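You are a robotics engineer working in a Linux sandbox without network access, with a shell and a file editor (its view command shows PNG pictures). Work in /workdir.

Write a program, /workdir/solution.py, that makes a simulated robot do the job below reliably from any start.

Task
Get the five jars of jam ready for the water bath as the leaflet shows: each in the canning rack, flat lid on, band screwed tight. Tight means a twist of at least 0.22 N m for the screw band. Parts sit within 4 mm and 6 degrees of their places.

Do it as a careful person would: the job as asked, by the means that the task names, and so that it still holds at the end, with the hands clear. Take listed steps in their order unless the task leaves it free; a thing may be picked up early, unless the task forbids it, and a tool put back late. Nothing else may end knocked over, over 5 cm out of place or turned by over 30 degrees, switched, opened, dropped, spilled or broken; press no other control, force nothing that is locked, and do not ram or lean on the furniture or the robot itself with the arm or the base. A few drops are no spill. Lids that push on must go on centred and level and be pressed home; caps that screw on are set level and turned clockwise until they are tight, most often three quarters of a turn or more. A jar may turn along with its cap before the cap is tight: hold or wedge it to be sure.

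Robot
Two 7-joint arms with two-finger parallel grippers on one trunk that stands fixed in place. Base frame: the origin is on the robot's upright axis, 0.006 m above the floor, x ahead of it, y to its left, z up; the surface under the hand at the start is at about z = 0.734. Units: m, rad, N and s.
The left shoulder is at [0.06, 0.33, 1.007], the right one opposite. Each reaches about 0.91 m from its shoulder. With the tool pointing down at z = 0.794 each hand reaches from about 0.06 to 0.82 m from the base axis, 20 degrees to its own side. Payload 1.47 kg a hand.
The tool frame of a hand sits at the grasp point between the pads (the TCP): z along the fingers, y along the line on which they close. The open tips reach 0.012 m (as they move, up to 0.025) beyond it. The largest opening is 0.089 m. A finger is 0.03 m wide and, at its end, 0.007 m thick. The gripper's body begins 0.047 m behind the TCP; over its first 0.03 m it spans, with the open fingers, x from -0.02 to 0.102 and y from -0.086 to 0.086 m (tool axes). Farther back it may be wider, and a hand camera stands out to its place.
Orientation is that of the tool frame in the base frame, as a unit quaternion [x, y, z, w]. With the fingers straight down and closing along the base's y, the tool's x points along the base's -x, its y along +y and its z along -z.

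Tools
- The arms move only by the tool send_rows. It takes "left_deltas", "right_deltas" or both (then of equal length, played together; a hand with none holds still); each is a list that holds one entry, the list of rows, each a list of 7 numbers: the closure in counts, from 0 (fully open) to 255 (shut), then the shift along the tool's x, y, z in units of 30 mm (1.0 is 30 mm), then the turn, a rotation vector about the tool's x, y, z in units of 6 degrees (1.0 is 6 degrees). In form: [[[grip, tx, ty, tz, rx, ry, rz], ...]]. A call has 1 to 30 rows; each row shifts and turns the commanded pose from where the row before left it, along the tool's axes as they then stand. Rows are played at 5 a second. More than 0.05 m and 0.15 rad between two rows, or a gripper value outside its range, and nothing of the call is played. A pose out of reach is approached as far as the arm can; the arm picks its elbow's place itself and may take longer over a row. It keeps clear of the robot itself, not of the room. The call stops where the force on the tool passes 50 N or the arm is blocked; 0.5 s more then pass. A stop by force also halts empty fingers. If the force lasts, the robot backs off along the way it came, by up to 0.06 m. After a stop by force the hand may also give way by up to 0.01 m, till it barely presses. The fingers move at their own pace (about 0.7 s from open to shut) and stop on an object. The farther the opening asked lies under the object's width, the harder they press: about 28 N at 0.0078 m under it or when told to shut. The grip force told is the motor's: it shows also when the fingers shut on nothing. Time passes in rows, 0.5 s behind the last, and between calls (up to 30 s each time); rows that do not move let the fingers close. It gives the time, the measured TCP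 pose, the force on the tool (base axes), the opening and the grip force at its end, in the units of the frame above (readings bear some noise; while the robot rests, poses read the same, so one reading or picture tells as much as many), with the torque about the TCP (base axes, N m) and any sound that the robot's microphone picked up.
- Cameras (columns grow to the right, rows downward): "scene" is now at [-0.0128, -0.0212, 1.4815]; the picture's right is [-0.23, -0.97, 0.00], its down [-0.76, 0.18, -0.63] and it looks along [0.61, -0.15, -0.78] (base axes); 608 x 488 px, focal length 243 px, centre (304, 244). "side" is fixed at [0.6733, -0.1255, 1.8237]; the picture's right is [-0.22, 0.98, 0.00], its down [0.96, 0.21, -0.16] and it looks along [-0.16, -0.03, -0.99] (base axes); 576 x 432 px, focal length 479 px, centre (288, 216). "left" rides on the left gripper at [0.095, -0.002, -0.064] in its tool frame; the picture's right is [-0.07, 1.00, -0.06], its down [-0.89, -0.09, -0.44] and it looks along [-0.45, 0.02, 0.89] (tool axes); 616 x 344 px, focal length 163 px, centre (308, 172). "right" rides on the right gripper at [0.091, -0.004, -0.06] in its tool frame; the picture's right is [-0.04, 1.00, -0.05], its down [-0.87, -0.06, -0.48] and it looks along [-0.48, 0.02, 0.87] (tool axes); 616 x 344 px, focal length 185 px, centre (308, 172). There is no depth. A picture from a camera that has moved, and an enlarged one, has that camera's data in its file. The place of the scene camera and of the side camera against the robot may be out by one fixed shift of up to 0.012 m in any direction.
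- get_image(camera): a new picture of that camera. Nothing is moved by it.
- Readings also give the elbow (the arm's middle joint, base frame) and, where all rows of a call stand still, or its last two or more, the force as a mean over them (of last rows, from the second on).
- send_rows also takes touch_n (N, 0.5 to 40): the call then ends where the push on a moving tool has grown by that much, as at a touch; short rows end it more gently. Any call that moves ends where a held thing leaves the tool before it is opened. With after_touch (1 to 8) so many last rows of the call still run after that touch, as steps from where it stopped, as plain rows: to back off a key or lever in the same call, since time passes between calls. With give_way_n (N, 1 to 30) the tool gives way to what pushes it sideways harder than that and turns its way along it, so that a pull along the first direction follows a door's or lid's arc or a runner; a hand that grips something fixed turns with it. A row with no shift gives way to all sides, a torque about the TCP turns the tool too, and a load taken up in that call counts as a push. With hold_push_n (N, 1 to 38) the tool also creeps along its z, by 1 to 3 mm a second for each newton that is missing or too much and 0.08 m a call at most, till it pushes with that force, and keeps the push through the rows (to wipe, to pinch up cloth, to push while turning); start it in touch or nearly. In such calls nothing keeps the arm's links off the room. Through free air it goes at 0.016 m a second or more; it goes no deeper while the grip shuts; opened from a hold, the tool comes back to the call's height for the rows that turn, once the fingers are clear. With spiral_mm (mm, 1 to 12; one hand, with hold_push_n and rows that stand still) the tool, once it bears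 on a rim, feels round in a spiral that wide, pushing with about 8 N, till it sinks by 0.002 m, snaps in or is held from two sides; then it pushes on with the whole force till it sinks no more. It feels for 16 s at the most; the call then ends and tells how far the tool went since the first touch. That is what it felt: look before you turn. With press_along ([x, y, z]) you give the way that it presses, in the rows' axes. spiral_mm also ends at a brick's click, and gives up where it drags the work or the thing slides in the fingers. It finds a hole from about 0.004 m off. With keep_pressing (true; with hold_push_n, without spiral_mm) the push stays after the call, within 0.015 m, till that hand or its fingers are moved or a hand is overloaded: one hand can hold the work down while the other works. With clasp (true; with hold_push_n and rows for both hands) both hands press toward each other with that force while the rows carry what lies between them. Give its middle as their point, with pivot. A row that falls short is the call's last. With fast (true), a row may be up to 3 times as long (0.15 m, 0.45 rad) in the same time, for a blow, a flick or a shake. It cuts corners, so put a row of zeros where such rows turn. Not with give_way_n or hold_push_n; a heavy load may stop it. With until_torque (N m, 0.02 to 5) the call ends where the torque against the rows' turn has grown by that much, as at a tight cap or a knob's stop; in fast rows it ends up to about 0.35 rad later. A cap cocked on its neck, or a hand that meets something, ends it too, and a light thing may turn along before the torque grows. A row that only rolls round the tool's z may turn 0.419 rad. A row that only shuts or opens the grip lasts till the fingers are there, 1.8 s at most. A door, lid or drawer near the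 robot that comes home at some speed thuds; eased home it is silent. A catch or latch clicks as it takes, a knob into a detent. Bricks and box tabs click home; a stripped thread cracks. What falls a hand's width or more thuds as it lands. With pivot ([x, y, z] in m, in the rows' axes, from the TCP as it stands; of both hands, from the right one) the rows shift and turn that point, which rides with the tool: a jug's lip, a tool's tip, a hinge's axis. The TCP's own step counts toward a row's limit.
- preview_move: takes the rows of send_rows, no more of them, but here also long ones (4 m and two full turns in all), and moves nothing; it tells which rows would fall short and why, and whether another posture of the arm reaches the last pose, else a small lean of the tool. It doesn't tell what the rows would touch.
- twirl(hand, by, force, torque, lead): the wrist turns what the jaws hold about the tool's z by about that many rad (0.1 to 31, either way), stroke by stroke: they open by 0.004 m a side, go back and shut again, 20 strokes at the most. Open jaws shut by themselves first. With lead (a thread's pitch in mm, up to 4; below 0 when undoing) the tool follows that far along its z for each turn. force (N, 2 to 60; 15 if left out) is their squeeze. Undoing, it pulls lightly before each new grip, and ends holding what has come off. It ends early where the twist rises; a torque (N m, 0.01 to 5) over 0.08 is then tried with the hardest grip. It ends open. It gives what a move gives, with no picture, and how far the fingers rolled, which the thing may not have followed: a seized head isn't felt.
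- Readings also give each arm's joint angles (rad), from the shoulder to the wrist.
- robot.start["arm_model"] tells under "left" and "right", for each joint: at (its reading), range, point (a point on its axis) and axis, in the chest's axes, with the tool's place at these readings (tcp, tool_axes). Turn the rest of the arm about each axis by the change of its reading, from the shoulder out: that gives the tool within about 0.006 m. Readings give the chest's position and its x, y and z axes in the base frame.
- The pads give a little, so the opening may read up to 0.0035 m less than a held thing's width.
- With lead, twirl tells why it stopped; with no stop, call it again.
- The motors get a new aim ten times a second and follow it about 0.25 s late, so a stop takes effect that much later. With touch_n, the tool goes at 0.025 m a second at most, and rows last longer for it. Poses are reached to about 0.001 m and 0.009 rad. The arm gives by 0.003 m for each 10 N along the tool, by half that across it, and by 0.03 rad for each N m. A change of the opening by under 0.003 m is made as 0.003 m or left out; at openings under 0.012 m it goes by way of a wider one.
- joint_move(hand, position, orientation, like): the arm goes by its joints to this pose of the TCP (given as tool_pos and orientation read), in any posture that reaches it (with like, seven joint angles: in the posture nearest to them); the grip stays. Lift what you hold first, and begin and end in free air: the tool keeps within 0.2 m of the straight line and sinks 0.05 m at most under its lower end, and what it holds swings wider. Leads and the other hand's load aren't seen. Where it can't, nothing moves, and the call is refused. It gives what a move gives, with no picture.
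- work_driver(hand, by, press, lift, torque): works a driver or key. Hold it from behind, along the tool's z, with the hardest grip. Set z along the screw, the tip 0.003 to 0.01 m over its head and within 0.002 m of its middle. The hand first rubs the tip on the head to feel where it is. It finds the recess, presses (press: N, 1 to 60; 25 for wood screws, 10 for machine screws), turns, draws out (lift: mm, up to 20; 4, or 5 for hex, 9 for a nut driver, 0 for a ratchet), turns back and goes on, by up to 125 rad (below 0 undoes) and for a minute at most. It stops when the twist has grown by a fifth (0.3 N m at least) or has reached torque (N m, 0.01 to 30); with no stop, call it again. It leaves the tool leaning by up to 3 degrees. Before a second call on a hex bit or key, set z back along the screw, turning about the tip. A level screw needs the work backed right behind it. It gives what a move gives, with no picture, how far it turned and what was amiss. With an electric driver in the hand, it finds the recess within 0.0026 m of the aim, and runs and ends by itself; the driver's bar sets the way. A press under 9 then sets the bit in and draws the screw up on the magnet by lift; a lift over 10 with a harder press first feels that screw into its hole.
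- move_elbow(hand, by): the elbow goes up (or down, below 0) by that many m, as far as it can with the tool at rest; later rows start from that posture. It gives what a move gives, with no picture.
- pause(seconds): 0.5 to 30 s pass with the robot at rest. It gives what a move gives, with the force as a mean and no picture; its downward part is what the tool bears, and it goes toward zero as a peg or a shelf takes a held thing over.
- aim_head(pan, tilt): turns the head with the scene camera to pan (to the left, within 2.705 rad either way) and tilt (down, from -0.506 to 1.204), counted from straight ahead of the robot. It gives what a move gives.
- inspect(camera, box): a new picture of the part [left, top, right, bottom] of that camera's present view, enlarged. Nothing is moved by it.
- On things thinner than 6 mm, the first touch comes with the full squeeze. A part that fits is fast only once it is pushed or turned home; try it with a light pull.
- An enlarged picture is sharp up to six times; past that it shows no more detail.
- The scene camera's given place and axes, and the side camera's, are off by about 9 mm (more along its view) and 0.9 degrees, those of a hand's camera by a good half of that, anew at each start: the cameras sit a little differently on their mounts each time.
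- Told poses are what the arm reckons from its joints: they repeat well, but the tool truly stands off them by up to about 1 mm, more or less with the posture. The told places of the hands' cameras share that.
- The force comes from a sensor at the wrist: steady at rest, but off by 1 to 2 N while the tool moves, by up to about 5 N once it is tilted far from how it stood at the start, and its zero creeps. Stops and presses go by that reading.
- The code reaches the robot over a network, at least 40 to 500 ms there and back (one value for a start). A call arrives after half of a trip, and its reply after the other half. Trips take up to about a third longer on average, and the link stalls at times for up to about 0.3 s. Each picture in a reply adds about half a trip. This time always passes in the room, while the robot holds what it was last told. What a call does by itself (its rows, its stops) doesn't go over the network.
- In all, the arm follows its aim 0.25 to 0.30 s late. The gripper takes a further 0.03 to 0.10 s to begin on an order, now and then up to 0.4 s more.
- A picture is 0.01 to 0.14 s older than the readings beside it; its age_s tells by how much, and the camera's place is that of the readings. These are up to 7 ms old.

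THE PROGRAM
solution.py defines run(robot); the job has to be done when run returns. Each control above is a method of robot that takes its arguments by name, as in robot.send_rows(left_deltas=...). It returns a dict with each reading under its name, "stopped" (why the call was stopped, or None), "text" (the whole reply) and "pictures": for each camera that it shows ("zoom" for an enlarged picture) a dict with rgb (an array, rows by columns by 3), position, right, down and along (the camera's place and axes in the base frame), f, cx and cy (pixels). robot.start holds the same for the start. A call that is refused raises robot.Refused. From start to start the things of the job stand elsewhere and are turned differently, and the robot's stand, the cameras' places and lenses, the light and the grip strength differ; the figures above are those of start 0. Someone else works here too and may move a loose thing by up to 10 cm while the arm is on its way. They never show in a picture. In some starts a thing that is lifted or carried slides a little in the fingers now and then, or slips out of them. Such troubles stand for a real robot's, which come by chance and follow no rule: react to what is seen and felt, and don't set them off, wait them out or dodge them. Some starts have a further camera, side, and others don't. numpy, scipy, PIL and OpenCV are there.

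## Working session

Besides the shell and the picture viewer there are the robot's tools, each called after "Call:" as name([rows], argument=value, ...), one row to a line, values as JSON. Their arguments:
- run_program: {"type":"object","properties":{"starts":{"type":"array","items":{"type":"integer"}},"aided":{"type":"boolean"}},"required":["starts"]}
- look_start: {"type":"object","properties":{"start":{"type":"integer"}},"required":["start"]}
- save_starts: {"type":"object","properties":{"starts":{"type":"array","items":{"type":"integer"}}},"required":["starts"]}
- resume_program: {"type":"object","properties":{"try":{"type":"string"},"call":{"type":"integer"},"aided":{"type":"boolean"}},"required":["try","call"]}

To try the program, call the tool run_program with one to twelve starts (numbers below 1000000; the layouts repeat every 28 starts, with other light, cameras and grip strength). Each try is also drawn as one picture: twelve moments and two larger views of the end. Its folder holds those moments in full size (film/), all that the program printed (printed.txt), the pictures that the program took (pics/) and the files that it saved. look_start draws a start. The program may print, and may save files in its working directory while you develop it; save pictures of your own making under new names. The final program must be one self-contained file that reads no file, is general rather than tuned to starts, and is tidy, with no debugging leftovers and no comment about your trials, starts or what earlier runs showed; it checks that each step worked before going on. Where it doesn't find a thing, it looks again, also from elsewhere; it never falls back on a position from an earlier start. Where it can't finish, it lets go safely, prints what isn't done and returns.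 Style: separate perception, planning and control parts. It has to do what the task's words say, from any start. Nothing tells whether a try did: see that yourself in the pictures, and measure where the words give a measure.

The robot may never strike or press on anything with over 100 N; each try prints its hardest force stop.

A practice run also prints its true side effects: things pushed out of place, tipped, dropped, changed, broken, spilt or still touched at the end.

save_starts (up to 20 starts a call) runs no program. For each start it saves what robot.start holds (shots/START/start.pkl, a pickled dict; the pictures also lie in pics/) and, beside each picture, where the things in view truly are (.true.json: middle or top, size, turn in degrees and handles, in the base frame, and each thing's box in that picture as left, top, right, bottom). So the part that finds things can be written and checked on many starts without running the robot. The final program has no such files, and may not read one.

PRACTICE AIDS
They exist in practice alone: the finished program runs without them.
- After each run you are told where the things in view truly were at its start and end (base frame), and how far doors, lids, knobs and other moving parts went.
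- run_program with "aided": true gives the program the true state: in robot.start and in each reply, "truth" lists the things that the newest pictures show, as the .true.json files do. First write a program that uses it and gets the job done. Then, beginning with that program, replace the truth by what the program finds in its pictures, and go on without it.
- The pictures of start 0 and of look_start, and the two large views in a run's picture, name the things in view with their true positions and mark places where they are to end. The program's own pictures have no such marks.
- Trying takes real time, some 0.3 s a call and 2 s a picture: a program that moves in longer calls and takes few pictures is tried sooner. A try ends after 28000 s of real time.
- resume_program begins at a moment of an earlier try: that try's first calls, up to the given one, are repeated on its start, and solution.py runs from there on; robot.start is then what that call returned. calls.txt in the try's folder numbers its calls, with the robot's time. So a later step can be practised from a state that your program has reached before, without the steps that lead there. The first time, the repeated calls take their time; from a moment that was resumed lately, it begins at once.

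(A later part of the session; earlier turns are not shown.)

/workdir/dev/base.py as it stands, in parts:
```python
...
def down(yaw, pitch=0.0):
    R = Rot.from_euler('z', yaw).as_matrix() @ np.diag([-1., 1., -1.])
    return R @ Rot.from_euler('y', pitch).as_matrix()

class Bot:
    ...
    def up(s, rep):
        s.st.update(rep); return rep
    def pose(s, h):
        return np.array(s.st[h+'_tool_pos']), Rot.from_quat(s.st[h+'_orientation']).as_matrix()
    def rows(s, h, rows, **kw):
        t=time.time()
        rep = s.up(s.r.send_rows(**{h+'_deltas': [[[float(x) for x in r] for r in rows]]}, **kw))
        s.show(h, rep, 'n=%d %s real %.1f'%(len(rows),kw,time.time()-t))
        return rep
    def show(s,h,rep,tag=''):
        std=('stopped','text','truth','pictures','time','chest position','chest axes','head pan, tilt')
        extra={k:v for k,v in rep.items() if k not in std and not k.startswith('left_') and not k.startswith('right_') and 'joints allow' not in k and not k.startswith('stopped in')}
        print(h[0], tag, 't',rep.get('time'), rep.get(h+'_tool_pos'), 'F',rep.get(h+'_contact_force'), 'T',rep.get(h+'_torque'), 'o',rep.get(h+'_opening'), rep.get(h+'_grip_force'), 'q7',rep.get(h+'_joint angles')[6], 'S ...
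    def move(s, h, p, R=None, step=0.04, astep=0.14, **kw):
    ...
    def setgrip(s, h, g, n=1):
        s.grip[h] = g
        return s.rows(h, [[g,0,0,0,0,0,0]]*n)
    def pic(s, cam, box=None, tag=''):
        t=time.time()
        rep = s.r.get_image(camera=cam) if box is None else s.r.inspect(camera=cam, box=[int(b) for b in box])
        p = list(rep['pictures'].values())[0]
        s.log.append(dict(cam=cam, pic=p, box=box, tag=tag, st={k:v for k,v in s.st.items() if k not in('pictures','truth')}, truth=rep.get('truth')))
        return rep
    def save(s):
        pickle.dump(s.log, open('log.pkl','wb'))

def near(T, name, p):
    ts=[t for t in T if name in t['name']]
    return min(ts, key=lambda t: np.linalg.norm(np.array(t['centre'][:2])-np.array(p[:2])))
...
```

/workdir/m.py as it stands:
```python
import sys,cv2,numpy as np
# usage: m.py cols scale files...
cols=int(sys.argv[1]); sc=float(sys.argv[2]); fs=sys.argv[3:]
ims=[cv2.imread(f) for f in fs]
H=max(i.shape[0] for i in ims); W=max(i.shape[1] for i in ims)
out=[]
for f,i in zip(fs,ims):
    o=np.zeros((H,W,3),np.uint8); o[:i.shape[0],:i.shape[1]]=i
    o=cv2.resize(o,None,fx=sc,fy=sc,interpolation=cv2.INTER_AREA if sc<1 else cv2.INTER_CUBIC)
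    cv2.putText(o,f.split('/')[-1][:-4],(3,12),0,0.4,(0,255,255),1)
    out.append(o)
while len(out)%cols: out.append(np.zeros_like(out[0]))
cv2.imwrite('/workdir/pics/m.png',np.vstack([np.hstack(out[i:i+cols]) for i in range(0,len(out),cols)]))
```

View /workdir/pics/m.png

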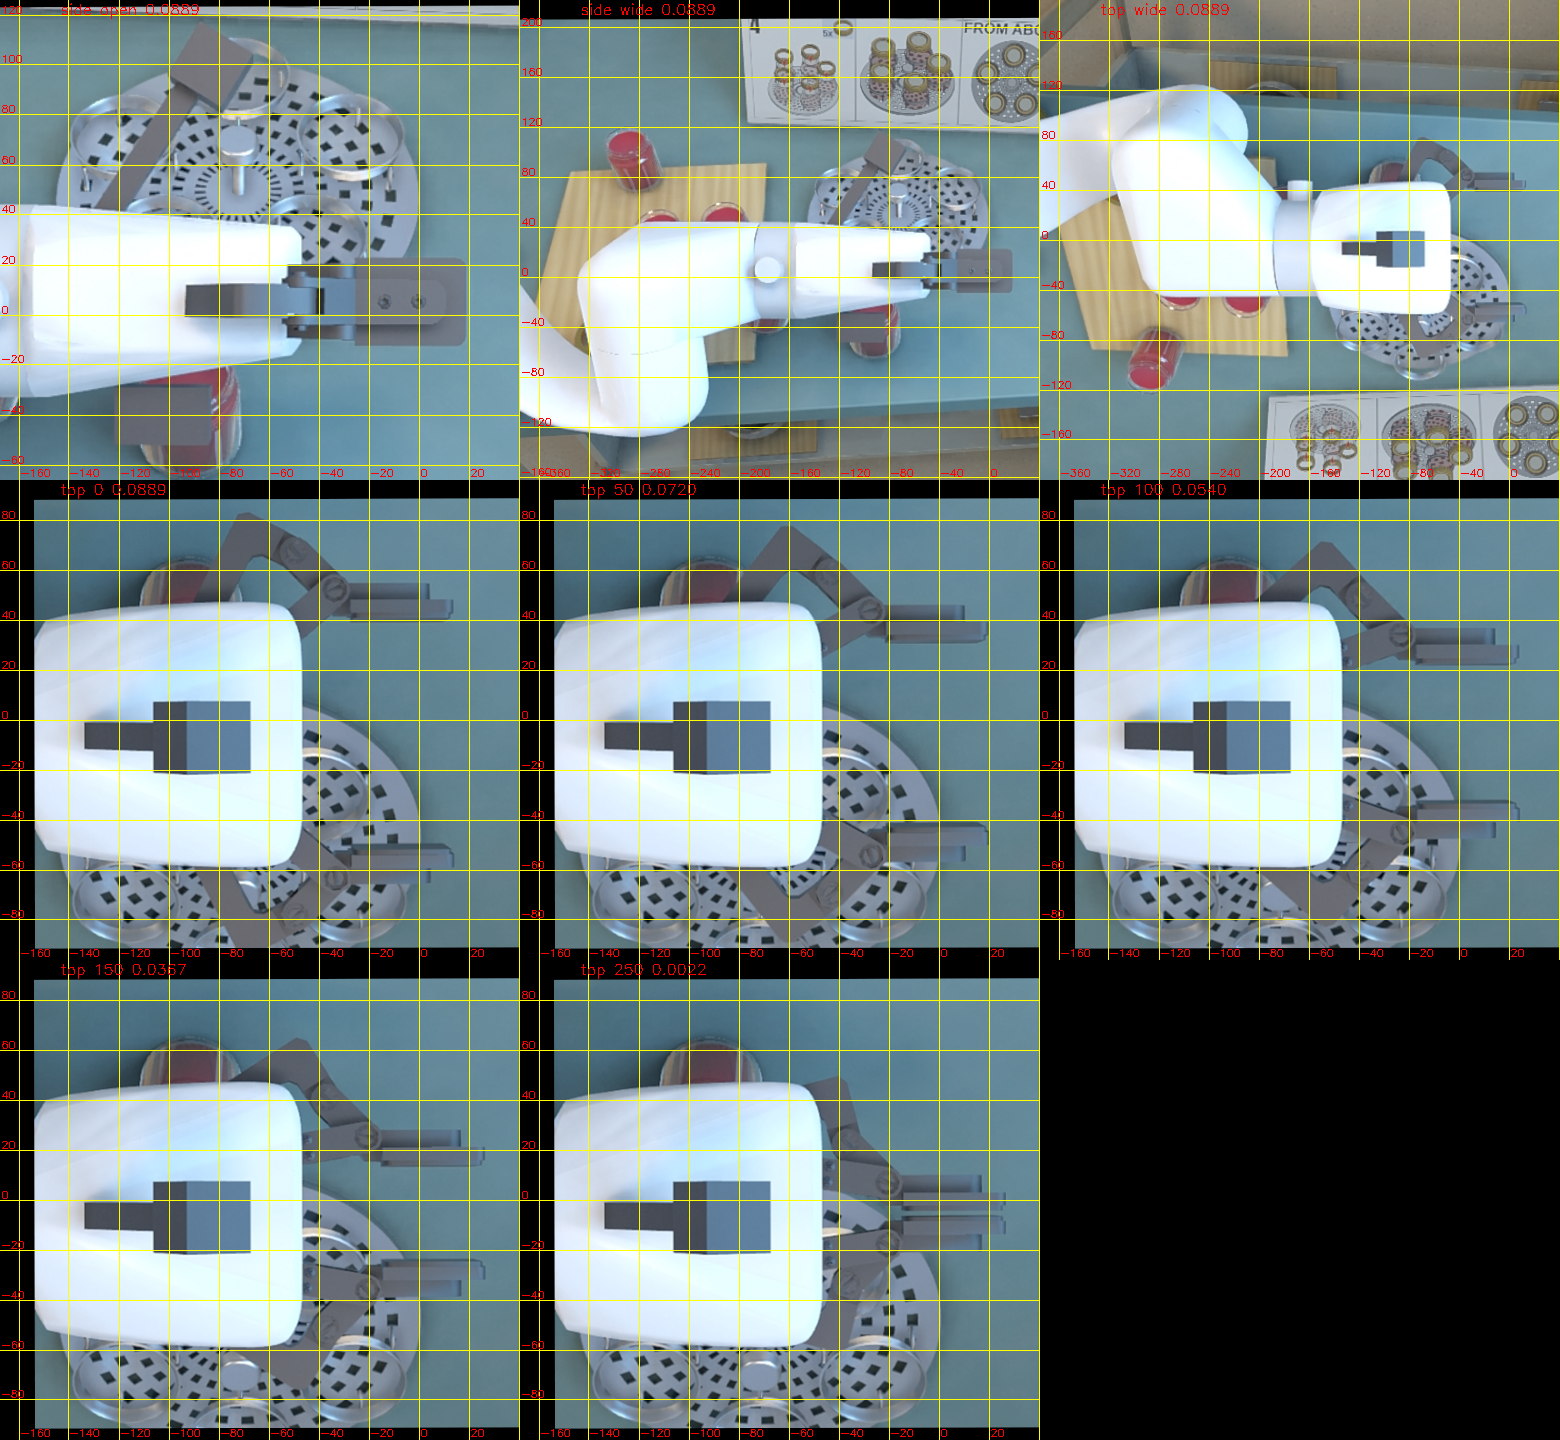

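```bash
cd /workdir; grep -n "" runs/009_start1/calls.txt | sed -n 119,125p; cat > dev/e7.py <<'EOF'

def run(robot):
    b = Bot(robot)
    b.up(robot.pause(seconds=0.5))
    BOX=[178,150,438,296]
    J=[0.537,-0.005]
    def rep():
        r=b.pic('right',BOX)
        print('   ',[(n,t['centre'],t['yaw'],t['tilt']) for n in ('band','lid','jar','rack') for t in [near(r['truth'],n,J)]], 'L',b.st['left_contact_force'],b.st['left_torque'])
        return near(r['truth'],'band',J)
    t=rep()
    b.setgrip('right',65,1)
    c=np.array(t['centre']); top=t['foot_top_z'][1]
    A=np.radians(110)
    b.move('right',[c[0],c[1],top+0.007],down(A+0.1),step=0.01)
    b.setgrip('right',255,1)
    e=np.radians(15)
    R=down(A,np.pi/2-e)
    corner=np.array([-0.016,0,0.025])
    u=np.array([np.cos(A),np.sin(A),0])
    goal=np.array([c[0],c[1],top])-R@corner-u*0.004
    b.grip['left']=225
    b.move('left',goal+u*0.15+[0,0,0.1],down(A))
    b.move('left',goal+u*0.12+[0,0,0.06],R)
    print(b.st['left_joint angles'])
    b.move('left',goal+u*0.06+[0,0,0.008],R,step=0.02)
    b.pic('scene',[200,130,360,280]); rep(); b.pic('left')
    b.move('left',goal+[0,0,0.006],R,step=0.005,touch_n=4)
    b.pic('scene',[250,170,350,260]); rep(); b.pic('left')
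    b.move('left',goal+[0,0,-0.01],R,step=0.002,touch_n=4)
    rep()
    dn=[float(x) for x in R.T@np.array([0,0,-1.])]
    r=b.rows('left',[[225,0,0,0,0,0,0]]*10,hold_push_n=30,press_along=dn,keep_pressing=True); print(r['text'][-300:])
    rep()
    for i in range(12):
        r=b.rows('right',[[255,0,0,0,0,0,0.2]]*2+[[255,0,0,0,0,0,0]]*2)
        rep()
        if abs(r['right_torque'][2])>0.4: break
    b.save()
EOF
cat dev/base.py dev/e7.py > solution.py
```

```text
119:119 135.2 s send_rows
120:120 135.4 s inspect
121:121 136.8 s send_rows
122:122 137.0 s inspect
123:123 138.7 s send_rows
124:124 141.2 s send_rows
125:125 142.6 s send_rows
```

Call:
resume_program(try="009_start1", call=121, aided=true)

```text
start 1: the program ran to its end; ended at 186 s after 43 calls; force stops 0; side effects: can lid4 is still touched; can band4 is still touched; picture: runs/011_start1/film.png
truly, at the start (base frame, m): canning rack middle [0.592, 0.036, 0.772], turned -89.0 degrees; canning jar middle [0.646, 0.357, 0.786], turned 42.0 degrees; flat lid middle [0.652, -0.208, 0.767], turned 78.0 degrees; canning jar middle [0.529, 0.224, 0.786], turned -161.0 degrees; flat lid middle [0.649, -0.289, 0.767], turned -99.0 degrees; canning jar middle [0.517, 0.293, 0.786], turned 138.0 degrees; flat lid middle [0.559, -0.213, 0.767], turned -62.0 degrees; canning jar middle [0.422, 0.058, 0.778], turned -65.0 degrees; flat lid middle [0.555, -0.297, 0.767], turned -76.0 degrees; canning jar middle [0.448, 0.172, 0.783], turned -130.0 degrees; flat lid middle [0.466, -0.207, 0.767], turned -125.0 degrees; screw band middle [0.513, 0.505, 0.753], turned -97.0 degrees; screw band middle [0.411, 0.343, 0.761], turned -126.0 degrees; screw band middle [0.346,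 0.431, 0.757], turned 16.0 degrees; screw band middle [0.505, -0.427, 0.758], turned 38.0 degrees; screw band middle [0.574, -0.378, 0.761], turned 62.0 degrees
truly, at the end (base frame, m): canning rack middle [0.593, 0.037, 0.772], turned -89.0 degrees; canning jar middle [0.646, 0.357, 0.786], turned 42.0 degrees; flat lid middle [0.653, -0.212, 0.767], turned 78.0 degrees; canning jar middle [0.529, 0.224, 0.786], turned -161.0 degrees; flat lid middle [0.65, -0.293, 0.767], turned -99.0 degrees; canning jar middle [0.517, 0.293, 0.786], turned 138.0 degrees; flat lid middle [0.561, -0.217, 0.767], turned -62.0 degrees; canning jar middle [0.538, -0.005, 0.785], turned -153.0 degrees; flat lid middle [0.556, -0.301, 0.767], turned -76.0 degrees; canning jar middle [0.448, 0.172, 0.783], turned -130.0 degrees; flat lid middle [0.538, -0.005, 0.816], turned 146.0 degrees; screw band middle [0.513, 0.505, 0.753], turned -97.0 degrees; screw band middle [0.411, 0.343, 0.761], turned -126.0 degrees; screw band middle [0.346, 0.431, 0.757], turned 16.0 degrees; screw band middle [0.506, -0.431, 0.758], turned 37.0 degrees; screw band middle [0.538, -0.005, 0.812], turned -173.0 degrees
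0.538, -0.006, 0.785], -137.0, 0), ('rack', [0.592, 0.037, 0.772], -89.0, 0)] L [-4.0, 4.5, 28.4] [-0.7, -0.08, -0.14]
r n=4 {} real 3.9 t 174.2 [0.5386, -0.0074, 0.8249] F [1.9, -2.5, 0.3] T [-0.08, -0.06, 0.21] o 0.0544 27.6 q7 1.838  
    [('band', [0.538, -0.006, 0.812], -159.0, 0), ('lid', [0.538, -0.006, 0.816], 160.0, 0), ('jar', [0.538, -0.006, 0.785], -140.0, 0), ('rack', [0.592, 0.037, 0.772], -89.0, 0)] L [-4.3, 4.1, 28.4] [-0.67, -0.07, -0.09]
r n=4 {} real 4.1 t 176.2 [0.5385, -0.0073, 0.8248] F [2.0, -2.1, 0.5] T [-0.14, -0.05, 0.23] o 0.0544 27.3 q7 1.873  
    [('band', [0.538, -0.006, 0.812], -161.0, 0), ('lid', [0.538, -0.006, 0.816], 157.0, 0), ('jar', [0.538, -0.006, 0.785], -142.0, 0), ('rack', [0.593, 0.037, 0.772], -89.0, 0)] L [-4.3, 4.3, 28.2] [-0.71, -0.08, -0.12]
r n=4 {} real 4.3 t 178.0 [0.5385, -0.0069, 0.8248] F [-0.3, -2.7, 0.1] T [-0.09, -0.13, 0.24] o 0.0544 27.8 q7 1.913  
    [('band', [0.538, -0.006, 0.812], -163.0, 0), ('lid', [0.538, -0.006, 0.816], 155.0, 0), ('jar', [0.538, -0.006, 0.785], -144.0, 0), ('rack', [0.593, 0.037, 0.772], -89.0, 0)] L [-4.4, 4.4, 28.2] [-0.72, -0.08, -0.11]
r n=4 {} real 4.3 t 179.9 [0.5385, -0.0067, 0.8248] F [0.1, -2.7, 0.4] T [-0.02, -0.26, 0.2] o 0.0544 27.1 q7 1.95  
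    [('band', [0.538, -0.006, 0.812], -166.0, 0), ('lid', [0.538, -0.006, 0.816], 153.0, 0), ('jar', [0.538, -0.006, 0.785], -146.0, 0), ('rack', [0.593, 0.037, 0.772], -89.0, 0)] L [-4.4, 4.4, 28.4] [-0.7, -0.06, -0.11]
r n=4 {} real 4.4 t 181.8 [0.5384, -0.0066, 0.8248] F [1.0, -1.6, 0.2] T [-0.05, -0.05, 0.22] o 0.0544 27.2 q7 1.986  
    [('band', [0.538, -0.006, 0.812], -168.0, 0), ('lid', [0.538, -0.005, 0.816], 151.0, 0), ('jar', [0.538, -0.005, 0.785], -148.0, 0), ('rack', [0.593, 0.037, 0.772], -89.0, 0)] L [-4.3, 4.3, 28.6] [-0.67, -0.05, -0.13]
r n=4 {} real 4.4 t 183.7 [0.5383, -0.0062, 0.8249] F [0.9, -1.7, 0.1] T [-0.03, -0.09, 0.2] o 0.0544 27.0 q7 2.025  
    [('band', [0.538, -0.005, 0.812], -170.0, 0), ('lid', [0.538, -0.005, 0.816], 149.0, 0), ('jar', [0.538, -0.005, 0.785], -151.0, 0), ('rack', [0.593, 0.037, 0.772], -89.0, 0)] L [-4.3, 4.2, 28.7] [-0.65, -0.05, -0.13]
r n=4 {} real 4.4 t 185.6 [0.5383, -0.0063, 0.8249] F [0.8, -2.6, 0.2] T [0.02, -0.05, 0.36] o 0.0544 27.8 q7 2.065  
    [('band', [0.538, -0.005, 0.812], -173.0, 0), ('lid', [0.538, -0.005, 0.816], 146.0, 0), ('jar', [0.538, -0.005, 0.785], -153.0, 0), ('rack', [0.593, 0.037, 0.772], -89.0, 0)] L [-4.1, 4.8, 29.8] [-0.8, 0.01, -0.25]
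```

```bash
cd /workdir; head -38 runs/011_start1/printed.txt | sed -e "s/, ('rack[^)]*)//" | cut -c1-330
```

```text
    [('band', [0.537, -0.004, 0.813], -144.0, 0), ('lid', [0.536, -0.004, 0.816], 170.0, 0), ('jar', [0.537, -0.004, 0.785], -129.0, 0)] L [-0.2, -0.3, 0.1] [0.04, -0.02, 0.0]
r n=1 {} real 2.2 t 140.0 [0.5372, -0.0043, 0.8254] F [-0.4, 0.3, 0.2] T [-0.05, -0.05, -0.02] o 0.0659 0.0 q7 2.538  
r n=8 {} real 1.4 t 142.3 [0.538, -0.0049, 0.8246] F [0.0, 0.4, 0.5] T [-0.06, 0.02, -0.02] o 0.0659 0.1 q7 1.611  
r n=1 {} real 2.6 t 144.0 [0.5381, -0.0053, 0.8251] F [-1.8, -1.7, 2.7] T [-0.12, 0.0, -0.01] o 0.0544 27.9 q7 1.609  
l n=12 {} real 7.6 t 147.9 [0.48, 0.1542, 0.942] F [-0.2, -0.3, -0.1] T [0.02, -0.03, 0.0] o 0.0104 0.0 q7 -0.812  
l n=10 {} real 5.7 t 150.6 [0.4901, 0.1227, 0.9019] F [0.1, 0.2, -0.7] T [-0.17, -0.03, 0.02] o 0.0104 0.1 q7 -2.69  
[1.906, -0.442, -1.812, 2.508, 1.63, 0.773, -2.69]
l n=4 {} real 3.1 t 152.2 [0.5116, 0.0678, 0.8493] F [0.2, 0.3, -1.0] T [-0.2, -0.04, 0.0] o 0.0104 0.1 q7 -2.932  
    [('band', [0.537, -0.004, 0.813], -145.0, 0), ('lid', [0.537, -0.004, 0.816], 169.0, 0), ('jar', [0.537, -0.004, 0.785], -130.0, 0)] L [0.2, 0.3, -1.0] [-0.2, -0.04, 0.0]
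l n=13 {'touch_n': 4} real 6.8 t 156.6 [0.5307, 0.011, 0.8479] F [0.0, 0.1, -0.9] T [-0.18, -0.04, 0.05] o 0.0104 0.0 q7 -2.993  
    [('band', [0.537, -0.004, 0.813], -145.0, 0), ('lid', [0.537, -0.004, 0.816], 169.0, 0), ('jar', [0.537, -0.004, 0.785], -130.0, 0)] L [0.0, 0.1, -0.9] [-0.18, -0.04, 0.05]
l n=8 {'touch_n': 4} real 5.2 t 159.8 [0.5312, 0.011, 0.8394] F [0.1, 0.2, 0.0] T [-0.2, -0.04, 0.01] o 0.0104 0.0 q7 -3.026 STOP:stopped in row 7 (left hand): the force on the tool changed by as much as was asked 
    [('band', [0.537, -0.004, 0.813], -145.0, 0), ('lid', [0.536, -0.004, 0.816], 169.0, 0), ('jar', [0.537, -0.004, 0.785], -130.0, 0)] L [0.1, 0.2, 0.0] [-0.2, -0.04, 0.01]
l n=10 {'hold_push_n': 30, 'press_along': [-0.9659258262890683, 0.0, 0.25881904510252074], 'keep_pressing': True} real 7.2 t 162.8 [0.5323, 0.0093, 0.8379] F [-5.7, 7.7, 29.5] T [-0.66, -0.05, -0.04] o 0.0104 0.0 q7 -3.053  
: [0.806, 0.534, -0.25, 1.754, 0.173, 0.873, 1.604]
right_elbow: [0.2031, -0.199, 1.233]
left joints allow a turn about the tool's z of: [0.0, -6.283]
chest position: [-0.0008, 0.0001, 1.007]
chest axes: [[1.0, 0.0, 0.0006], [0.0, 1.0, -0.0001], [-0.0006, 0.0001, 1.0]]
head pan, tilt: [0.012, 0.946]
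    [('band', [0.538, -0.006, 0.812], -145.0, 0), ('lid', [0.537, -0.006, 0.816], 169.0, 0), ('jar', [0.538, -0.006, 0.785], -130.0, 0)] L [-5.7, 7.7, 29.5] [-0.66, -0.05, -0.04]
r n=4 {} real 4.5 t 164.7 [0.5387, -0.0071, 0.8249] F [2.4, -2.6, 0.4] T [-0.04, 0.0, 0.13] o 0.0544 28.0 q7 1.637  
    [('band', [0.538, -0.006, 0.812], -147.0, 0), ('lid', [0.537, -0.006, 0.816], 169.0, 0), ('jar', [0.538, -0.006, 0.785], -130.0, 0)] L [-5.4, 7.1, 30.1] [-0.63, -0.04, -0.11]
r n=4 {} real 4.1 t 166.6 [0.5387, -0.0071, 0.8249] F [2.3, -2.9, 0.4] T [-0.02, 0.0, 0.19] o 0.0544 27.4 q7 1.676  
    [('band', [0.538, -0.006, 0.812], -149.0, 0), ('lid', [0.537, -0.006, 0.816], 168.0, 0), ('jar', [0.538, -0.006, 0.785], -131.0, 0)] L [-5.3, 6.7, 29.6] [-0.68, -0.06, -0.1]
r n=4 {} real 4.4 t 168.5 [0.5388, -0.0072, 0.8249] F [1.6, -2.6, 0.2] T [-0.03, -0.22, 0.18] o 0.0544 27.4 q7 1.717  
    [('band', [0.538, -0.006, 0.812], -152.0, 0), ('lid', [0.538, -0.006, 0.816], 166.0, 0), ('jar', [0.538, -0.006, 0.785], -133.0, 0)] L [-4.8, 5.7, 29.1] [-0.68, -0.07, -0.08]
r n=4 {} real 4.3 t 170.3 [0.5388, -0.0072, 0.8249] F [1.7, -2.2, 0.3] T [-0.03, -0.22, 0.21] o 0.0544 27.5 q7 1.751  
    [('band', [0.538, -0.006, 0.812], -154.0, 0), ('lid', [0.538, -0.006, 0.816], 164.0, 0), ('jar', [0.538, -0.006, 0.785], -135.0, 0)] L [-4.2, 5.3, 28.9] [-0.68, -0.06, -0.13]
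r n=4 {} real 4.0 t 172.3 [0.5387, -0.0074, 0.8249] F [1.7, -2.6, 0.4] T [-0.06, -0.07, 0.22] o 0.0544 27.4 q7 1.796  
    [('band', [0.538, -0.006, 0.812], -156.0, 0), ('lid', [0.538, -0.006, 0.816], 162.0, 0), ('jar', [0.538, -0.006, 0.785], -137.0, 0)] L [-4.0, 4.5, 28.4] [-0.7, -0.08, -0.14]
r n=4 {} real 3.9 t 174.2 [0.5386, -0.0074, 0.8249] F [1.9, -2.5, 0.3] T [-0.08, -0.06, 0.21] o 0.0544 27.6 q7 1.838  
    [('band', [0.538, -0.006, 0.812], -159.0, 0), ('lid', [0.538, -0.006, 0.816], 160.0, 0), ('jar', [0.538, -0.006, 0.785], -140.0, 0)] L [-4.3, 4.1, 28.4] [-0.67, -0.07, -0.09]
r n=4 {} real 4.1 t 176.2 [0.5385, -0.0073, 0.8248] F [2.0, -2.1, 0.5] T [-0.14, -0.05, 0.23] o 0.0544 27.3 q7 1.873  
    [('band', [0.538, -0.006, 0.812], -161.0, 0), ('lid', [0.538, -0.006, 0.816], 157.0, 0), ('jar', [0.538, -0.006, 0.785], -142.0, 0)] L [-4.3, 4.3, 28.2] [-0.71, -0.08, -0.12]
r n=4 {} real 4.3 t 178.0 [0.5385, -0.0069, 0.8248] F [-0.3, -2.7, 0.1] T [-0.09, -0.13, 0.24] o 0.0544 27.8 q7 1.913  
    [('band', [0.538, -0.006, 0.812], -163.0, 0), ('lid', [0.538, -0.006, 0.816], 155.0, 0), ('jar', [0.538, -0.006, 0.785], -144.0, 0)] L [-4.4, 4.4, 28.2] [-0.72, -0.08, -0.11]
r n=4 {} real 4.3 t 179.9 [0.5385, -0.0067, 0.8248] F [0.1, -2.7, 0.4] T [-0.02, -0.26, 0.2] o 0.0544 27.1 q7 1.95  
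```

```bash
cd /workdir/runs/011_start1/pics; ls *.png | tr '\n' ' '; python3 /workdir/m.py 2 0.9 $(ls *.png | sed -n '5p;2p;7p;10p')
```

```text
150_zoom.png 159_zoom.png 160_zoom.png 161_left.png 163_zoom.png 164_zoom.png 165_left.png 167_zoom.png 170_zoom.png 172_zoom.png 174_zoom.png 176_zoom.png 178_zoom.png 181_zoom.png 183_zoom.png 185_zoom.png 187_zoom.png 189_zoom.png 192_zoom.png 194_zoom.png 196_zoom.png 
```

View /workdir/pics/m.png

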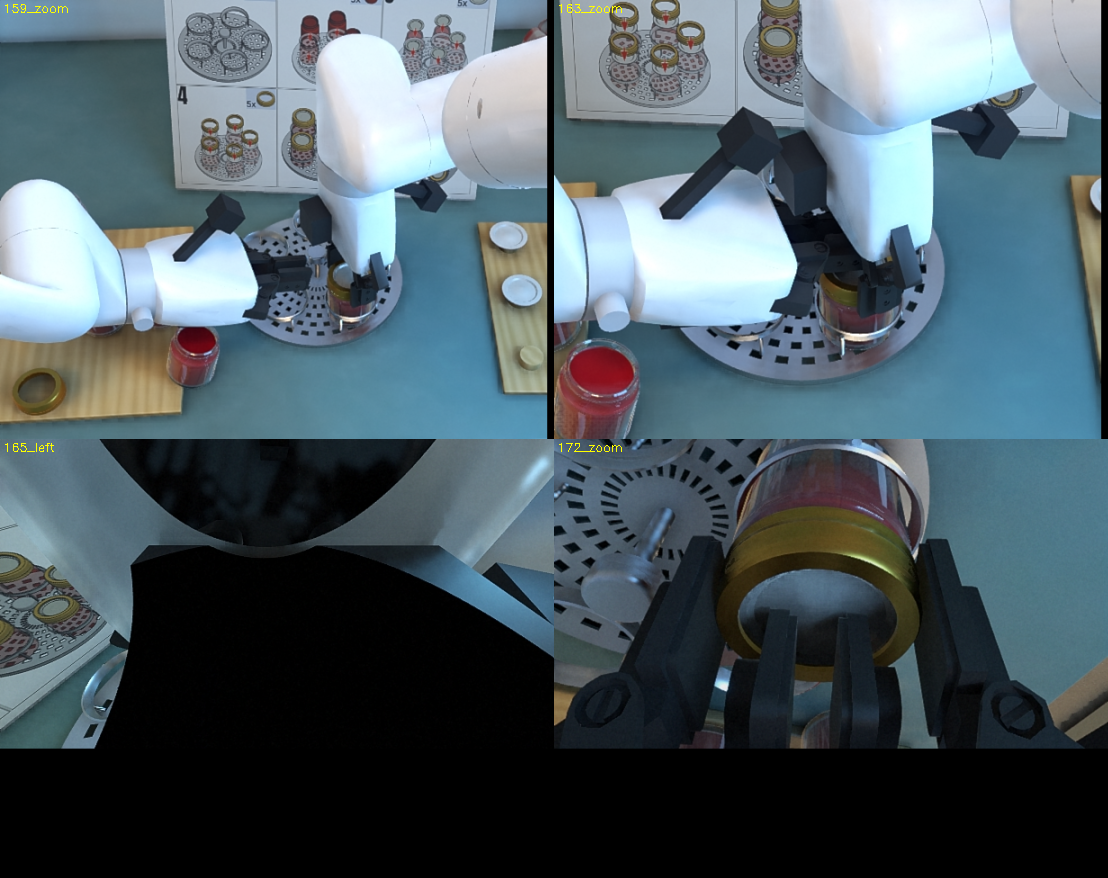

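```bash
cd /workdir
cat > dev/r1.py <<'EOF'
import pickle,numpy as np,cv2
L=pickle.load(open('runs/005_start1/log.pkl','rb'))
def rect(c,ctr,z,half,res):
    a=np.arange(-half,half,res)
    P=np.stack(np.broadcast_arrays(ctr[0]-a[:,None],ctr[1]-a[None,:],z),-1)
    d=P-c['position']; w=d@c['along']
    return cv2.remap(c['rgb'],(c['cx']+c['f']*(d@c['right'])/w-.5).astype('f4'),(c['cy']+c['f']*(d@c['down'])/w-.5).astype('f4'),2)
import json
def load(p):
    c={k:(np.array(v) if isinstance(v,list) else v) for k,v in json.load(open(p+'.json')).items()}; c['rgb']=cv2.imread(p+'.png')[:,:,::-1].copy(); return c
ims=[rect(c,[0.592,0.036],0.753,0.13,0.0004) for c in (L[1]['pic'],load('runs/004_start1/pics/005_zoom'))]
cv2.imwrite('pics/m.png',np.hstack(ims)[:,:,::-1])
from scipy.optimize import minimize
for im in ims:
    g=np.log(cv2.cvtColor(im,cv2.COLOR_RGB2GRAY).astype('f4')+8)
    bh=cv2.morphologyEx(g,cv2.MORPH_BLACKHAT,np.ones((31,31)))
    n,lab,st,cen=cv2.connectedComponentsWithStats((bh>0.9).astype('u1'))
    ok=(st[:,4]>30)&(st[:,4]<600); p=cen[ok]*0.0004; A=st[ok,4]*.16
    best=None
    for N in (24,26,28,30,32,36):
        for x in np.arange(.11,.15,.0005):
            for y in np.arange(.11,.15,.0005):
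                v=np.exp(1j*N*np.arctan2(p[:,1]-y,p[:,0]-x)).sum()
                if best is None or abs(v)>best[0]: best=(abs(v),N,x,y,np.degrees(np.angle(v))/N)
    print(len(p),best)
    r=np.hypot(p[:,0]-best[2],p[:,1]-best[3])*1000
    o=np.argsort(r); 
    for grp in np.split(o,np.where(np.diff(r[o])>2)[0]+1): print(len(grp),np.median(r[grp]).round(2),np.median(A[grp]).round(1))
EOF
python3 dev/r1.py
```

```text
141 (np.float64(28.693800952523937), 36, np.float64(0.1355), np.float64(0.1115), np.float64(-2.0999788973047293))
1 15.32 12.6
13 22.36 13.6
4 28.53 17.7
59 42.42 19.4
21 61.29 39.8
4 68.99 36.3
19 75.8 48.6
4 83.84 51.7
4 87.88 54.4
6 93.65 39.8
1 98.62 59.8
1 101.75 61.1
1 106.06 22.7
1 111.17 31.5
1 130.37 21.6
1 133.85 63.5
176 (np.float64(36.1513530905928), 36, np.float64(0.14450000000000002), np.float64(0.14100000000000001), np.float64(-4.581229235505018))
1 7.45 21.6
2 10.03 19.8
3 15.59 17.9
6 21.53 19.4
10 27.05 15.5
18 37.7 18.4
6 44.57 19.1
81 64.03 28.2
7 88.1 39.2
8 94.05 37.9
16 105.25 45.1
11 119.31 52.5
1 140.38 5.3
1 143.95 25.3
1 150.83 29.8
1 157.13 16.8
1 163.91 14.4
2 173.51 21.6
```

View /workdir/pics/m.png

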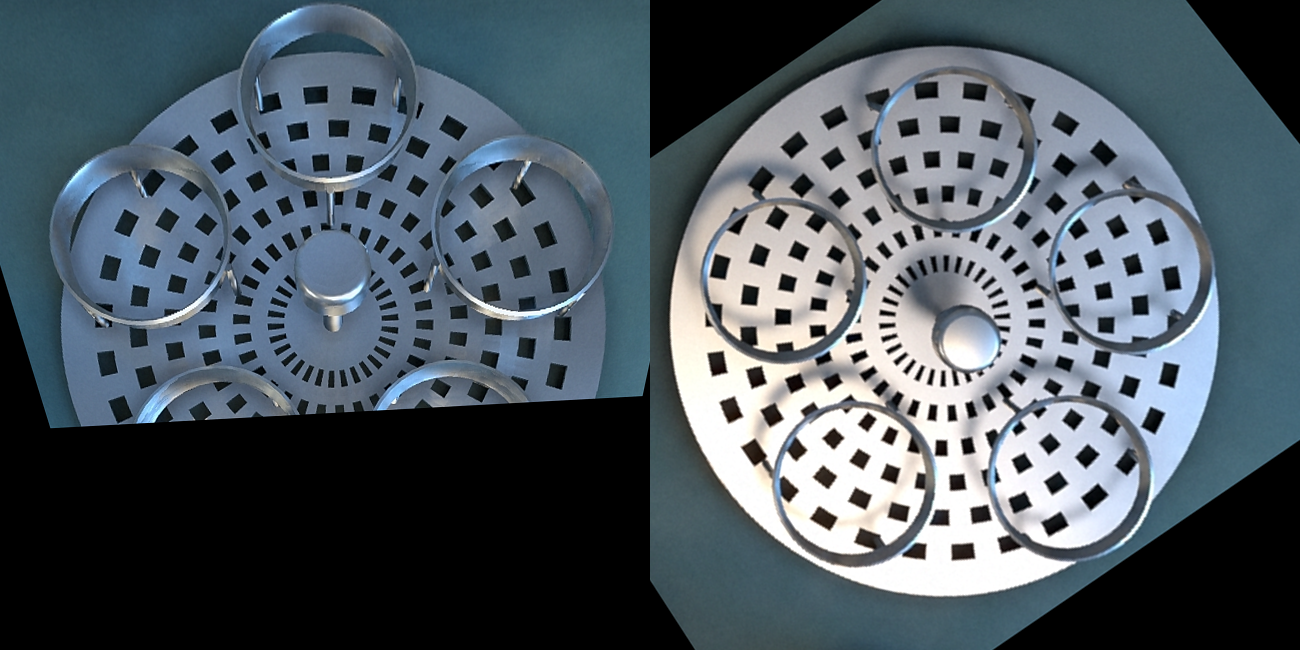

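```bash
cd /workdir; python3 - <<'EOF'
s=open('dev/r1.py').read()
s=s[:s.index("    best=None")]+'''
    c=np.array([333,323] if im is ims[0] else [295,321])*0.0004
    r=np.hypot(*(p-c).T)*1000; th=np.arctan2(-(p-c)[:,0],-(p-c)[:,1])
    for r0 in (23,37,51,65,79,93):
        g=abs(r-r0)<3
        N=max(range(20,40),key=lambda N:abs(np.exp(1j*N*th[g]).sum())); v=np.exp(1j*N*th[g]).mean()
        print(g.sum(),np.median(r[g]).round(2),np.median(A[g]).round(1),N,abs(v).round(2),(np.degrees(np.angle(v))/N).round(2))
'''
exec(s)
EOF
cat > dev/e8.py <<'EOF'

SH={'left':np.array([0.06,0.33]),'right':np.array([0.06,-0.33])}
def orient(h,p,psi,pitch=0,roll=0):
    d=np.array(p[:2])-SH[h]
    return down(np.arctan2(d[1],d[0])+psi-np.pi,pitch)@Rot.from_euler('x',roll).as_matrix()
def go(b,h,p,psi,pitch=0,roll=0):
    p0,R0=b.pose(h); p=np.array(p,float)
    psi0=b.psi[h]; E=Rot.from_matrix(orient(h,p0,psi0).T@R0).as_rotvec()
    n=int(max(1,np.ceil(np.linalg.norm(p-p0)/0.045)))
    while True:
        P=[p0+(p-p0)*i/n for i in range(n+1)]
        Rs=[orient(h,P[i],psi0+(psi-psi0)*i/n,pitch*i/n,roll*i/n)@Rot.from_rotvec(E*(1-i/n)).as_matrix() for i in range(n+1)]
        rv=[Rot.from_matrix(Rs[i].T@Rs[i+1]).as_rotvec() for i in range(n)]
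        if max(np.linalg.norm(v) for v in rv)<0.145: break
        n+=1
    rows=[[b.grip[h],*(Rs[i].T@(P[i+1]-P[i])/0.03),*(rv[i]/np.radians(6))] for i in range(n)]+[[b.grip[h],0,0,0,0,0,0]]*2
    for i in range(0,len(rows),30): b.rows(h,rows[i:i+30])
    b.psi[h]=psi
def zoom(b,h,c,rad,tag):
    if h=='scene': cam=b.r.start['pictures']['scene'] if b.sc is None else b.sc; P=cam['position']; A=np.array([cam['right'],cam['down'],cam['along']])
    else:
        cam=b.r.start['pictures'][h]; p,R=b.pose(h); P=p+R@b.mount[h][0]; A=b.mount[h][1]@R.T
    a=np.linspace(0,6.28,16)
    pts=np.vstack([np.c_[c[0]+rad*np.cos(a),c[1]+rad*np.sin(a),np.full(16,c[2]+dz)] for dz in(-0.02,0.03)])
    q=(pts-P)@A.T; u=cam['cx']+cam['f']*q[:,0]/q[:,2]; v=cam['cy']+cam['f']*q[:,1]/q[:,2]
    H,W=cam['rgb'].shape[:2]
    b.pic(h,[max(0,u.min()),max(0,v.min()),min(W,u.max()),min(H,v.max())],tag)
def run(robot):
    b = Bot(robot); b.psi={}; b.mount={}; b.sc=None
    for h in SH:
        p,R=b.pose(h); cam=robot.start['pictures'][h]
        b.mount[h]=(R.T@(cam['position']-p),np.array([cam['right'],cam['down'],cam['along']])@R)
        d=p[:2]-SH[h]; psi=np.arctan2(R[1,0],R[0,0])-np.arctan2(d[1],d[0])
        q7=b.st[h+'_joint angles'][6]*(1 if h=='left' else -1)
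        b.psi[h]=psi+2*np.pi*np.round((q7-psi)/2/np.pi)
        go(b,h,[0.30,0.62*np.sign(SH[h][1]),1.02],np.sign(b.psi[h])*2.2)
    T=b.pic('scene',None,'overview')['truth']
    rack=near(T,'rack',[0,0]); c=np.array(rack['centre'])
    zoom(b,'scene',c,0.13,'rack')
    for dy in (-0.3,0.3): zoom(b,'scene',[0.55,c[1]+dy,0.75],0.33,'tile')
    for h in SH:
        sg=np.sign(b.psi[h])
        d=c[:2]-SH[h]; L=np.linalg.norm(d); u=np.r_[d/L,0]
        for psi,pitch,roll,dist in [(2.4,0.35,0,0.16),(1.5,0,0.35,0.14),(0.0,0.45,0,0.18),(-1.5,0,-0.35,0.14),(-2.4,0.0,-0.2,0.10)]:
            psi*=sg; roll*=sg
            R=orient(h,c,psi,pitch,roll); p=c-R[:,2]*dist
            w=p-R[:,2]*0.247; ex=np.linalg.norm(w[:2]-SH[h])-0.66
            if ex>0: p-=u*ex
            go(b,h,p,psi,pitch,roll)
            zoom(b,h,c,0.125,'calib')
        for t in T:
            p=np.array(t['centre'])
            if 'rack' in t['name'] or (p[1]>c[1])!=(h=='left'): continue
            if 'lid' in t['name'] and np.random.rand()<0.5: continue
            psi=np.sign(b.psi[h])*np.random.uniform(0.8,2.4)
            q=np.array([p[0],p[1],c[2]+0.10]); d=p[:2]-SH[h]; L=np.linalg.norm(d)
            if L>0.68: q[:2]-=d/L*(L-0.68)
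            go(b,h,q,psi)
            zoom(b,h,p,0.055,t['name'])
        go(b,h,[0.30,0.62*np.sign(SH[h][1]),1.02],b.psi[h])
    for t in T:
        if 'jar' in t['name'] or 'band' in t['name']: zoom(b,'scene',np.array(t['centre']),0.09,t['name'])
    b.log.append(dict(tag='start',st={k:v for k,v in robot.start.items() if k!='pictures'},mount=b.mount))
    b.save()
EOF
cat dev/base.py dev/e8.py > solution.py; sed -i 's/^        print(h\[0\], tag/        if rep["stopped"] or extra: print(h[0], tag/' solution.py
```

```text
23 22.89 13.1 30 0.83 -1.73
26 36.84 22.2 30 0.93 4.34
22 50.67 31.0 30 0.94 -1.58
20 64.36 39.8 30 0.93 4.14
21 78.09 48.6 30 0.9 -1.32
20 91.75 57.7 30 0.83 4.08
25 23.33 9.6 30 0.9 -1.51
24 36.94 18.6 30 0.97 4.5
24 51.0 27.2 30 0.96 -1.43
31 64.77 36.2 30 0.89 4.46
28 78.63 44.9 30 0.96 -1.33
29 92.49 53.0 30 0.94 4.63
```

Call:
run_program(starts=[0,5,9], aided=true)

```text
start 0: the program ran to its end; ended at 87 s after 64 calls; force stops 0; side effects: none; picture: runs/012_start0/film.png
truly, at the start (base frame, m): canning rack middle [0.596, -0.201, 0.76], turned -87.0 degrees; canning jar middle [0.786, 0.159, 0.77], turned 74.0 degrees; flat lid middle [0.641, -0.407, 0.756], turned -82.0 degrees; canning jar middle [0.629, 0.003, 0.774], turned -155.0 degrees; flat lid middle [0.636, -0.496, 0.756], turned 123.0 degrees; canning jar middle [0.6, 0.114, 0.774], turned -48.0 degrees; flat lid middle [0.541, -0.405, 0.756], turned -88.0 degrees; canning jar middle [0.715, 0.101, 0.774], turned 56.0 degrees; flat lid middle [0.538, -0.497, 0.756], turned -112.0 degrees; canning jar middle [0.444, -0.095, 0.766], turned -56.0 degrees; flat lid middle [0.451, -0.412, 0.756], turned -119.0 degrees; screw band middle [0.659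, 0.22, 0.749], turned 131.0 degrees; screw band middle [0.523, 0.208, 0.749], turned 38.0 degrees; screw band middle [0.484, 0.085, 0.747], turned 79.0 degrees; screw band middle [0.555, -0.604, 0.749], turned 20.0 degrees; screw band middle [0.425, -0.568, 0.749], turned 88.0 degrees
truly, at the end (base frame, m): canning rack middle [0.596, -0.201, 0.76], turned -87.0 degrees; canning jar middle [0.786, 0.159, 0.77], turned 74.0 degrees; flat lid middle [0.641, -0.407, 0.756], turned -82.0 degrees; canning jar middle [0.629, 0.003, 0.774], turned -155.0 degrees; flat lid middle [0.636, -0.496, 0.756], turned 123.0 degrees; canning jar middle [0.6, 0.114, 0.774], turned -48.0 degrees; flat lid middle [0.541, -0.405, 0.756], turned -88.0 degrees; canning jar middle [0.715, 0.101, 0.774], turned 56.0 degrees; flat lid middle [0.538, -0.497, 0.756], turned -112.0 degrees; canning jar middle [0.444, -0.095, 0.766], turned -56.0 degrees; flat lid middle [0.451, -0.412, 0.756], turned -119.0 degrees; screw band middle [0.659, 0.22, 0.749], turned 131.0 degrees; screw band middle [0.523, 0.208, 0.749], turned 38.0 degrees; screw band middle [0.484, 0.085, 0.747], turned 79.0 degrees; screw band middle [0.555, -0.604, 0.749], turned 20.0 degrees; screw band middle [0.425, -0.568, 0.749], turned 88.0 degrees

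start 5: the program ran to its end; ended at 90 s after 64 calls; force stops 0; side effects: none; picture: runs/012_start5/film.png
truly, at the start (base frame, m): canning rack middle [0.576, -0.107, 0.773], turned -103.0 degrees; canning jar middle [0.676, 0.09, 0.788], turned 98.0 degrees; flat lid middle [0.609, -0.316, 0.767], turned -115.0 degrees; canning jar middle [0.418, -0.055, 0.78], turned 93.0 degrees; flat lid middle [0.597, -0.402, 0.767], turned -98.0 degrees; canning jar middle [0.552, 0.189, 0.788], turned -110.0 degrees; flat lid middle [0.514, -0.307, 0.767], turned 92.0 degrees; canning jar middle [0.565, 0.098, 0.788], turned -93.0 degrees; flat lid middle [0.501, -0.4, 0.767], turned 67.0 degrees; canning jar middle [0.43, 0.106, 0.788], turned -89.0 degrees; flat lid middle [0.417, -0.309, 0.767], turned 55.0 degrees; screw band middle [0.511, 0.303, 0.76], turned 71.0 degrees; screw band middle [0.677, 0.321, 0.758], turned 20.0 degrees; screw band middle [0.456, 0.196, 0.76], turned -3.0 degrees; screw band middle [0.53, -0.541, 0.758], turned -150.0 degrees; screw band middle [0.342, -0.298, 0.753], turned 174.0 degrees
truly, at the end (base frame, m): canning rack middle [0.576, -0.107, 0.773], turned -103.0 degrees; canning jar middle [0.676, 0.09, 0.788], turned 98.0 degrees; flat lid middle [0.609, -0.316, 0.767], turned -115.0 degrees; canning jar middle [0.418, -0.055, 0.78], turned 93.0 degrees; flat lid middle [0.597, -0.402, 0.767], turned -98.0 degrees; canning jar middle [0.552, 0.189, 0.788], turned -110.0 degrees; flat lid middle [0.514, -0.307, 0.767], turned 92.0 degrees; canning jar middle [0.565, 0.098, 0.788], turned -93.0 degrees; flat lid middle [0.501, -0.4, 0.767], turned 67.0 degrees; canning jar middle [0.43,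 0.106, 0.788], turned -89.0 degrees; flat lid middle [0.417, -0.309, 0.767], turned 55.0 degrees; screw band middle [0.511, 0.303, 0.76], turned 71.0 degrees; screw band middle [0.677, 0.321, 0.758], turned 20.0 degrees; screw band middle [0.456, 0.196, 0.76], turned -3.0 degrees; screw band middle [0.53, -0.541, 0.758], turned -150.0 degrees; screw band middle [0.342, -0.298, 0.753], turned 174.0 degrees

start 9: the program ran to its end; ended at 82 s after 60 calls; force stops 1, the hardest at 56 N; side effects: none; picture: runs/012_start9/film.png
truly, at the start (base frame, m): canning rack middle [0.488, 0.021, 0.761], turned -76.0 degrees; canning jar middle [0.327, 0.286, 0.775], turned -132.0 degrees; flat lid middle [0.569, -0.197, 0.757], turned 84.0 degrees; canning jar middle [0.309, 0.083, 0.767], turned 31.0 degrees; flat lid middle [0.578, -0.274, 0.757], turned 95.0 degrees; canning jar middle [0.438, 0.29, 0.775], turned 18.0 degrees; flat lid middle [0.474, -0.197, 0.757], turned -86.0 degrees; canning jar middle [0.319, 0.169, 0.772], turned -97.0 degrees; flat lid middle [0.476, -0.279, 0.757], turned 91.0 degrees; canning jar middle [0.547, 0.297, 0.775], turned 112.0 degrees; flat lid middle [0.376, -0.212, 0.757], turned -73.0 degrees; screw band middle [0.464, 0.22, 0.75], turned 38.0 degrees; screw band middle [0.409, 0.475, 0.742], turned -83.0 degrees; screw band middle [0.518, 0.408, 0.75], turned -63.0 degrees; screw band middle [0.664, -0.325, 0.742], turned 85.0 degrees; screw band middle [0.607, -0.527, 0.742], turned -174.0 degrees
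truly, at the end (base frame, m): canning rack middle [0.488, 0.021, 0.761], turned -76.0 degrees; canning jar middle [0.327, 0.286, 0.775], turned -132.0 degrees; flat lid middle [0.569, -0.197, 0.757], turned 84.0 degrees; canning jar middle [0.309, 0.083, 0.767], turned 31.0 degrees; flat lid middle [0.578, -0.274, 0.757], turned 95.0 degrees; canning jar middle [0.438, 0.29, 0.775], turned 18.0 degrees; flat lid middle [0.474, -0.197, 0.757], turned -86.0 degrees; canning jar middle [0.319, 0.169, 0.772], turned -97.0 degrees; flat lid middle [0.476, -0.279, 0.757], turned 91.0 degrees; canning jar middle [0.547, 0.297, 0.775], turned 112.0 degrees; flat lid middle [0.376, -0.212, 0.757], turned -73.0 degrees; screw band middle [0.464, 0.22, 0.75], turned 38.0 degrees; screw band middle [0.409, 0.475, 0.742], turned -83.0 degrees; screw band middle [0.518, 0.408, 0.75], turned -63.0 degrees; screw band middle [0.664, -0.325, 0.742], turned 85.0 degrees; screw band middle [0.607, -0.527, 0.742], turned -174.0 degrees
r n=10 {} real 1.1 t 79.0 [0.4714, -0.54, 0.9242] F [-1.2, 0.5, 0.5] T [-0.04, -0.19, -0.01] o 0.0887 0.1 q7 1.422 STOP:stopped in row 6 (right hand): the force on the tool passed its limit at 56 N (the readings are from after the stop) {'stops so far': '1, the hardest at 56 N'}
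```

```bash
df -h /workdir | tail -1
```

```text
/dev/vda        252G  1.7G   80G   3% /
```

```bash
cd /workdir/runs/012_start9; ls film; python3 -c "
import pickle
L=pickle.load(open('log.pkl','rb'))
for l in L[:1]+L[-15:-10]: print(l['tag'],l['st']['right_tool_pos'],l['st']['right_joint angles'],l['st']['right_elbow'],l['st']['left_joint angles'])
"; python3 /workdir/m.py 3 0.8 pics/*_scene.png film/09* film/10* pics/000_right.png pics/000_side.png
```

```text
00_0s.png
01_8s.png
02_14s.png
03_20s.png
04_27s.png
05_38s.png
06_43s.png
07_55s.png
08_62s.png
09_69s.png
10_79s.png
11_82s.png
overview [0.2985, -0.6207, 1.0205] [0.293, -0.656, -0.916, 2.204, -0.517, 1.4, -1.731] [-0.0751, -0.4139, 1.2591] [0.361, -0.707, -0.949, 2.197, -0.562, 1.431, -1.689]
calib [0.5079, 0.0185, 0.8587] [1.461, 1.087, -1.361, 1.52, 1.112, 1.606, 1.77] [0.1398, -0.073, 1.1339] [0.883, 0.834, -2.143, 2.178, 0.675, 1.52, 0.981]
flat lid [0.4758, -0.2788, 0.8619] [1.623, 0.906, -1.663, 2.302, 0.993, 1.204, 0.632] [0.0998, -0.1, 1.192] [0.883, 0.834, -2.143, 2.178, 0.675, 1.52, 0.981]
screw band [0.6646, -0.3252, 0.8612] [0.866, 1.114, -1.365, 1.513, 1.093, 1.412, 1.604] [0.2731, -0.16, 1.1272] [0.883, 0.834, -2.143, 2.178, 0.675, 1.52, 0.981]
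screw band [0.6057, -0.5268, 0.8602] [0.595, 1.112, -1.419, 1.632, 1.119, 1.414, 1.552] [0.3101, -0.2239, 1.1289] [0.883, 0.834, -2.143, 2.178, 0.675, 1.52, 0.981]
canning jar [0.4714, -0.54, 0.9242] [0.904, 1.026, -1.731, 2.04, 0.935, 1.428, 1.422] [0.253, -0.1689, 1.1659] [0.883, 0.834, -2.143, 2.178, 0.675, 1.52, 0.981]
```

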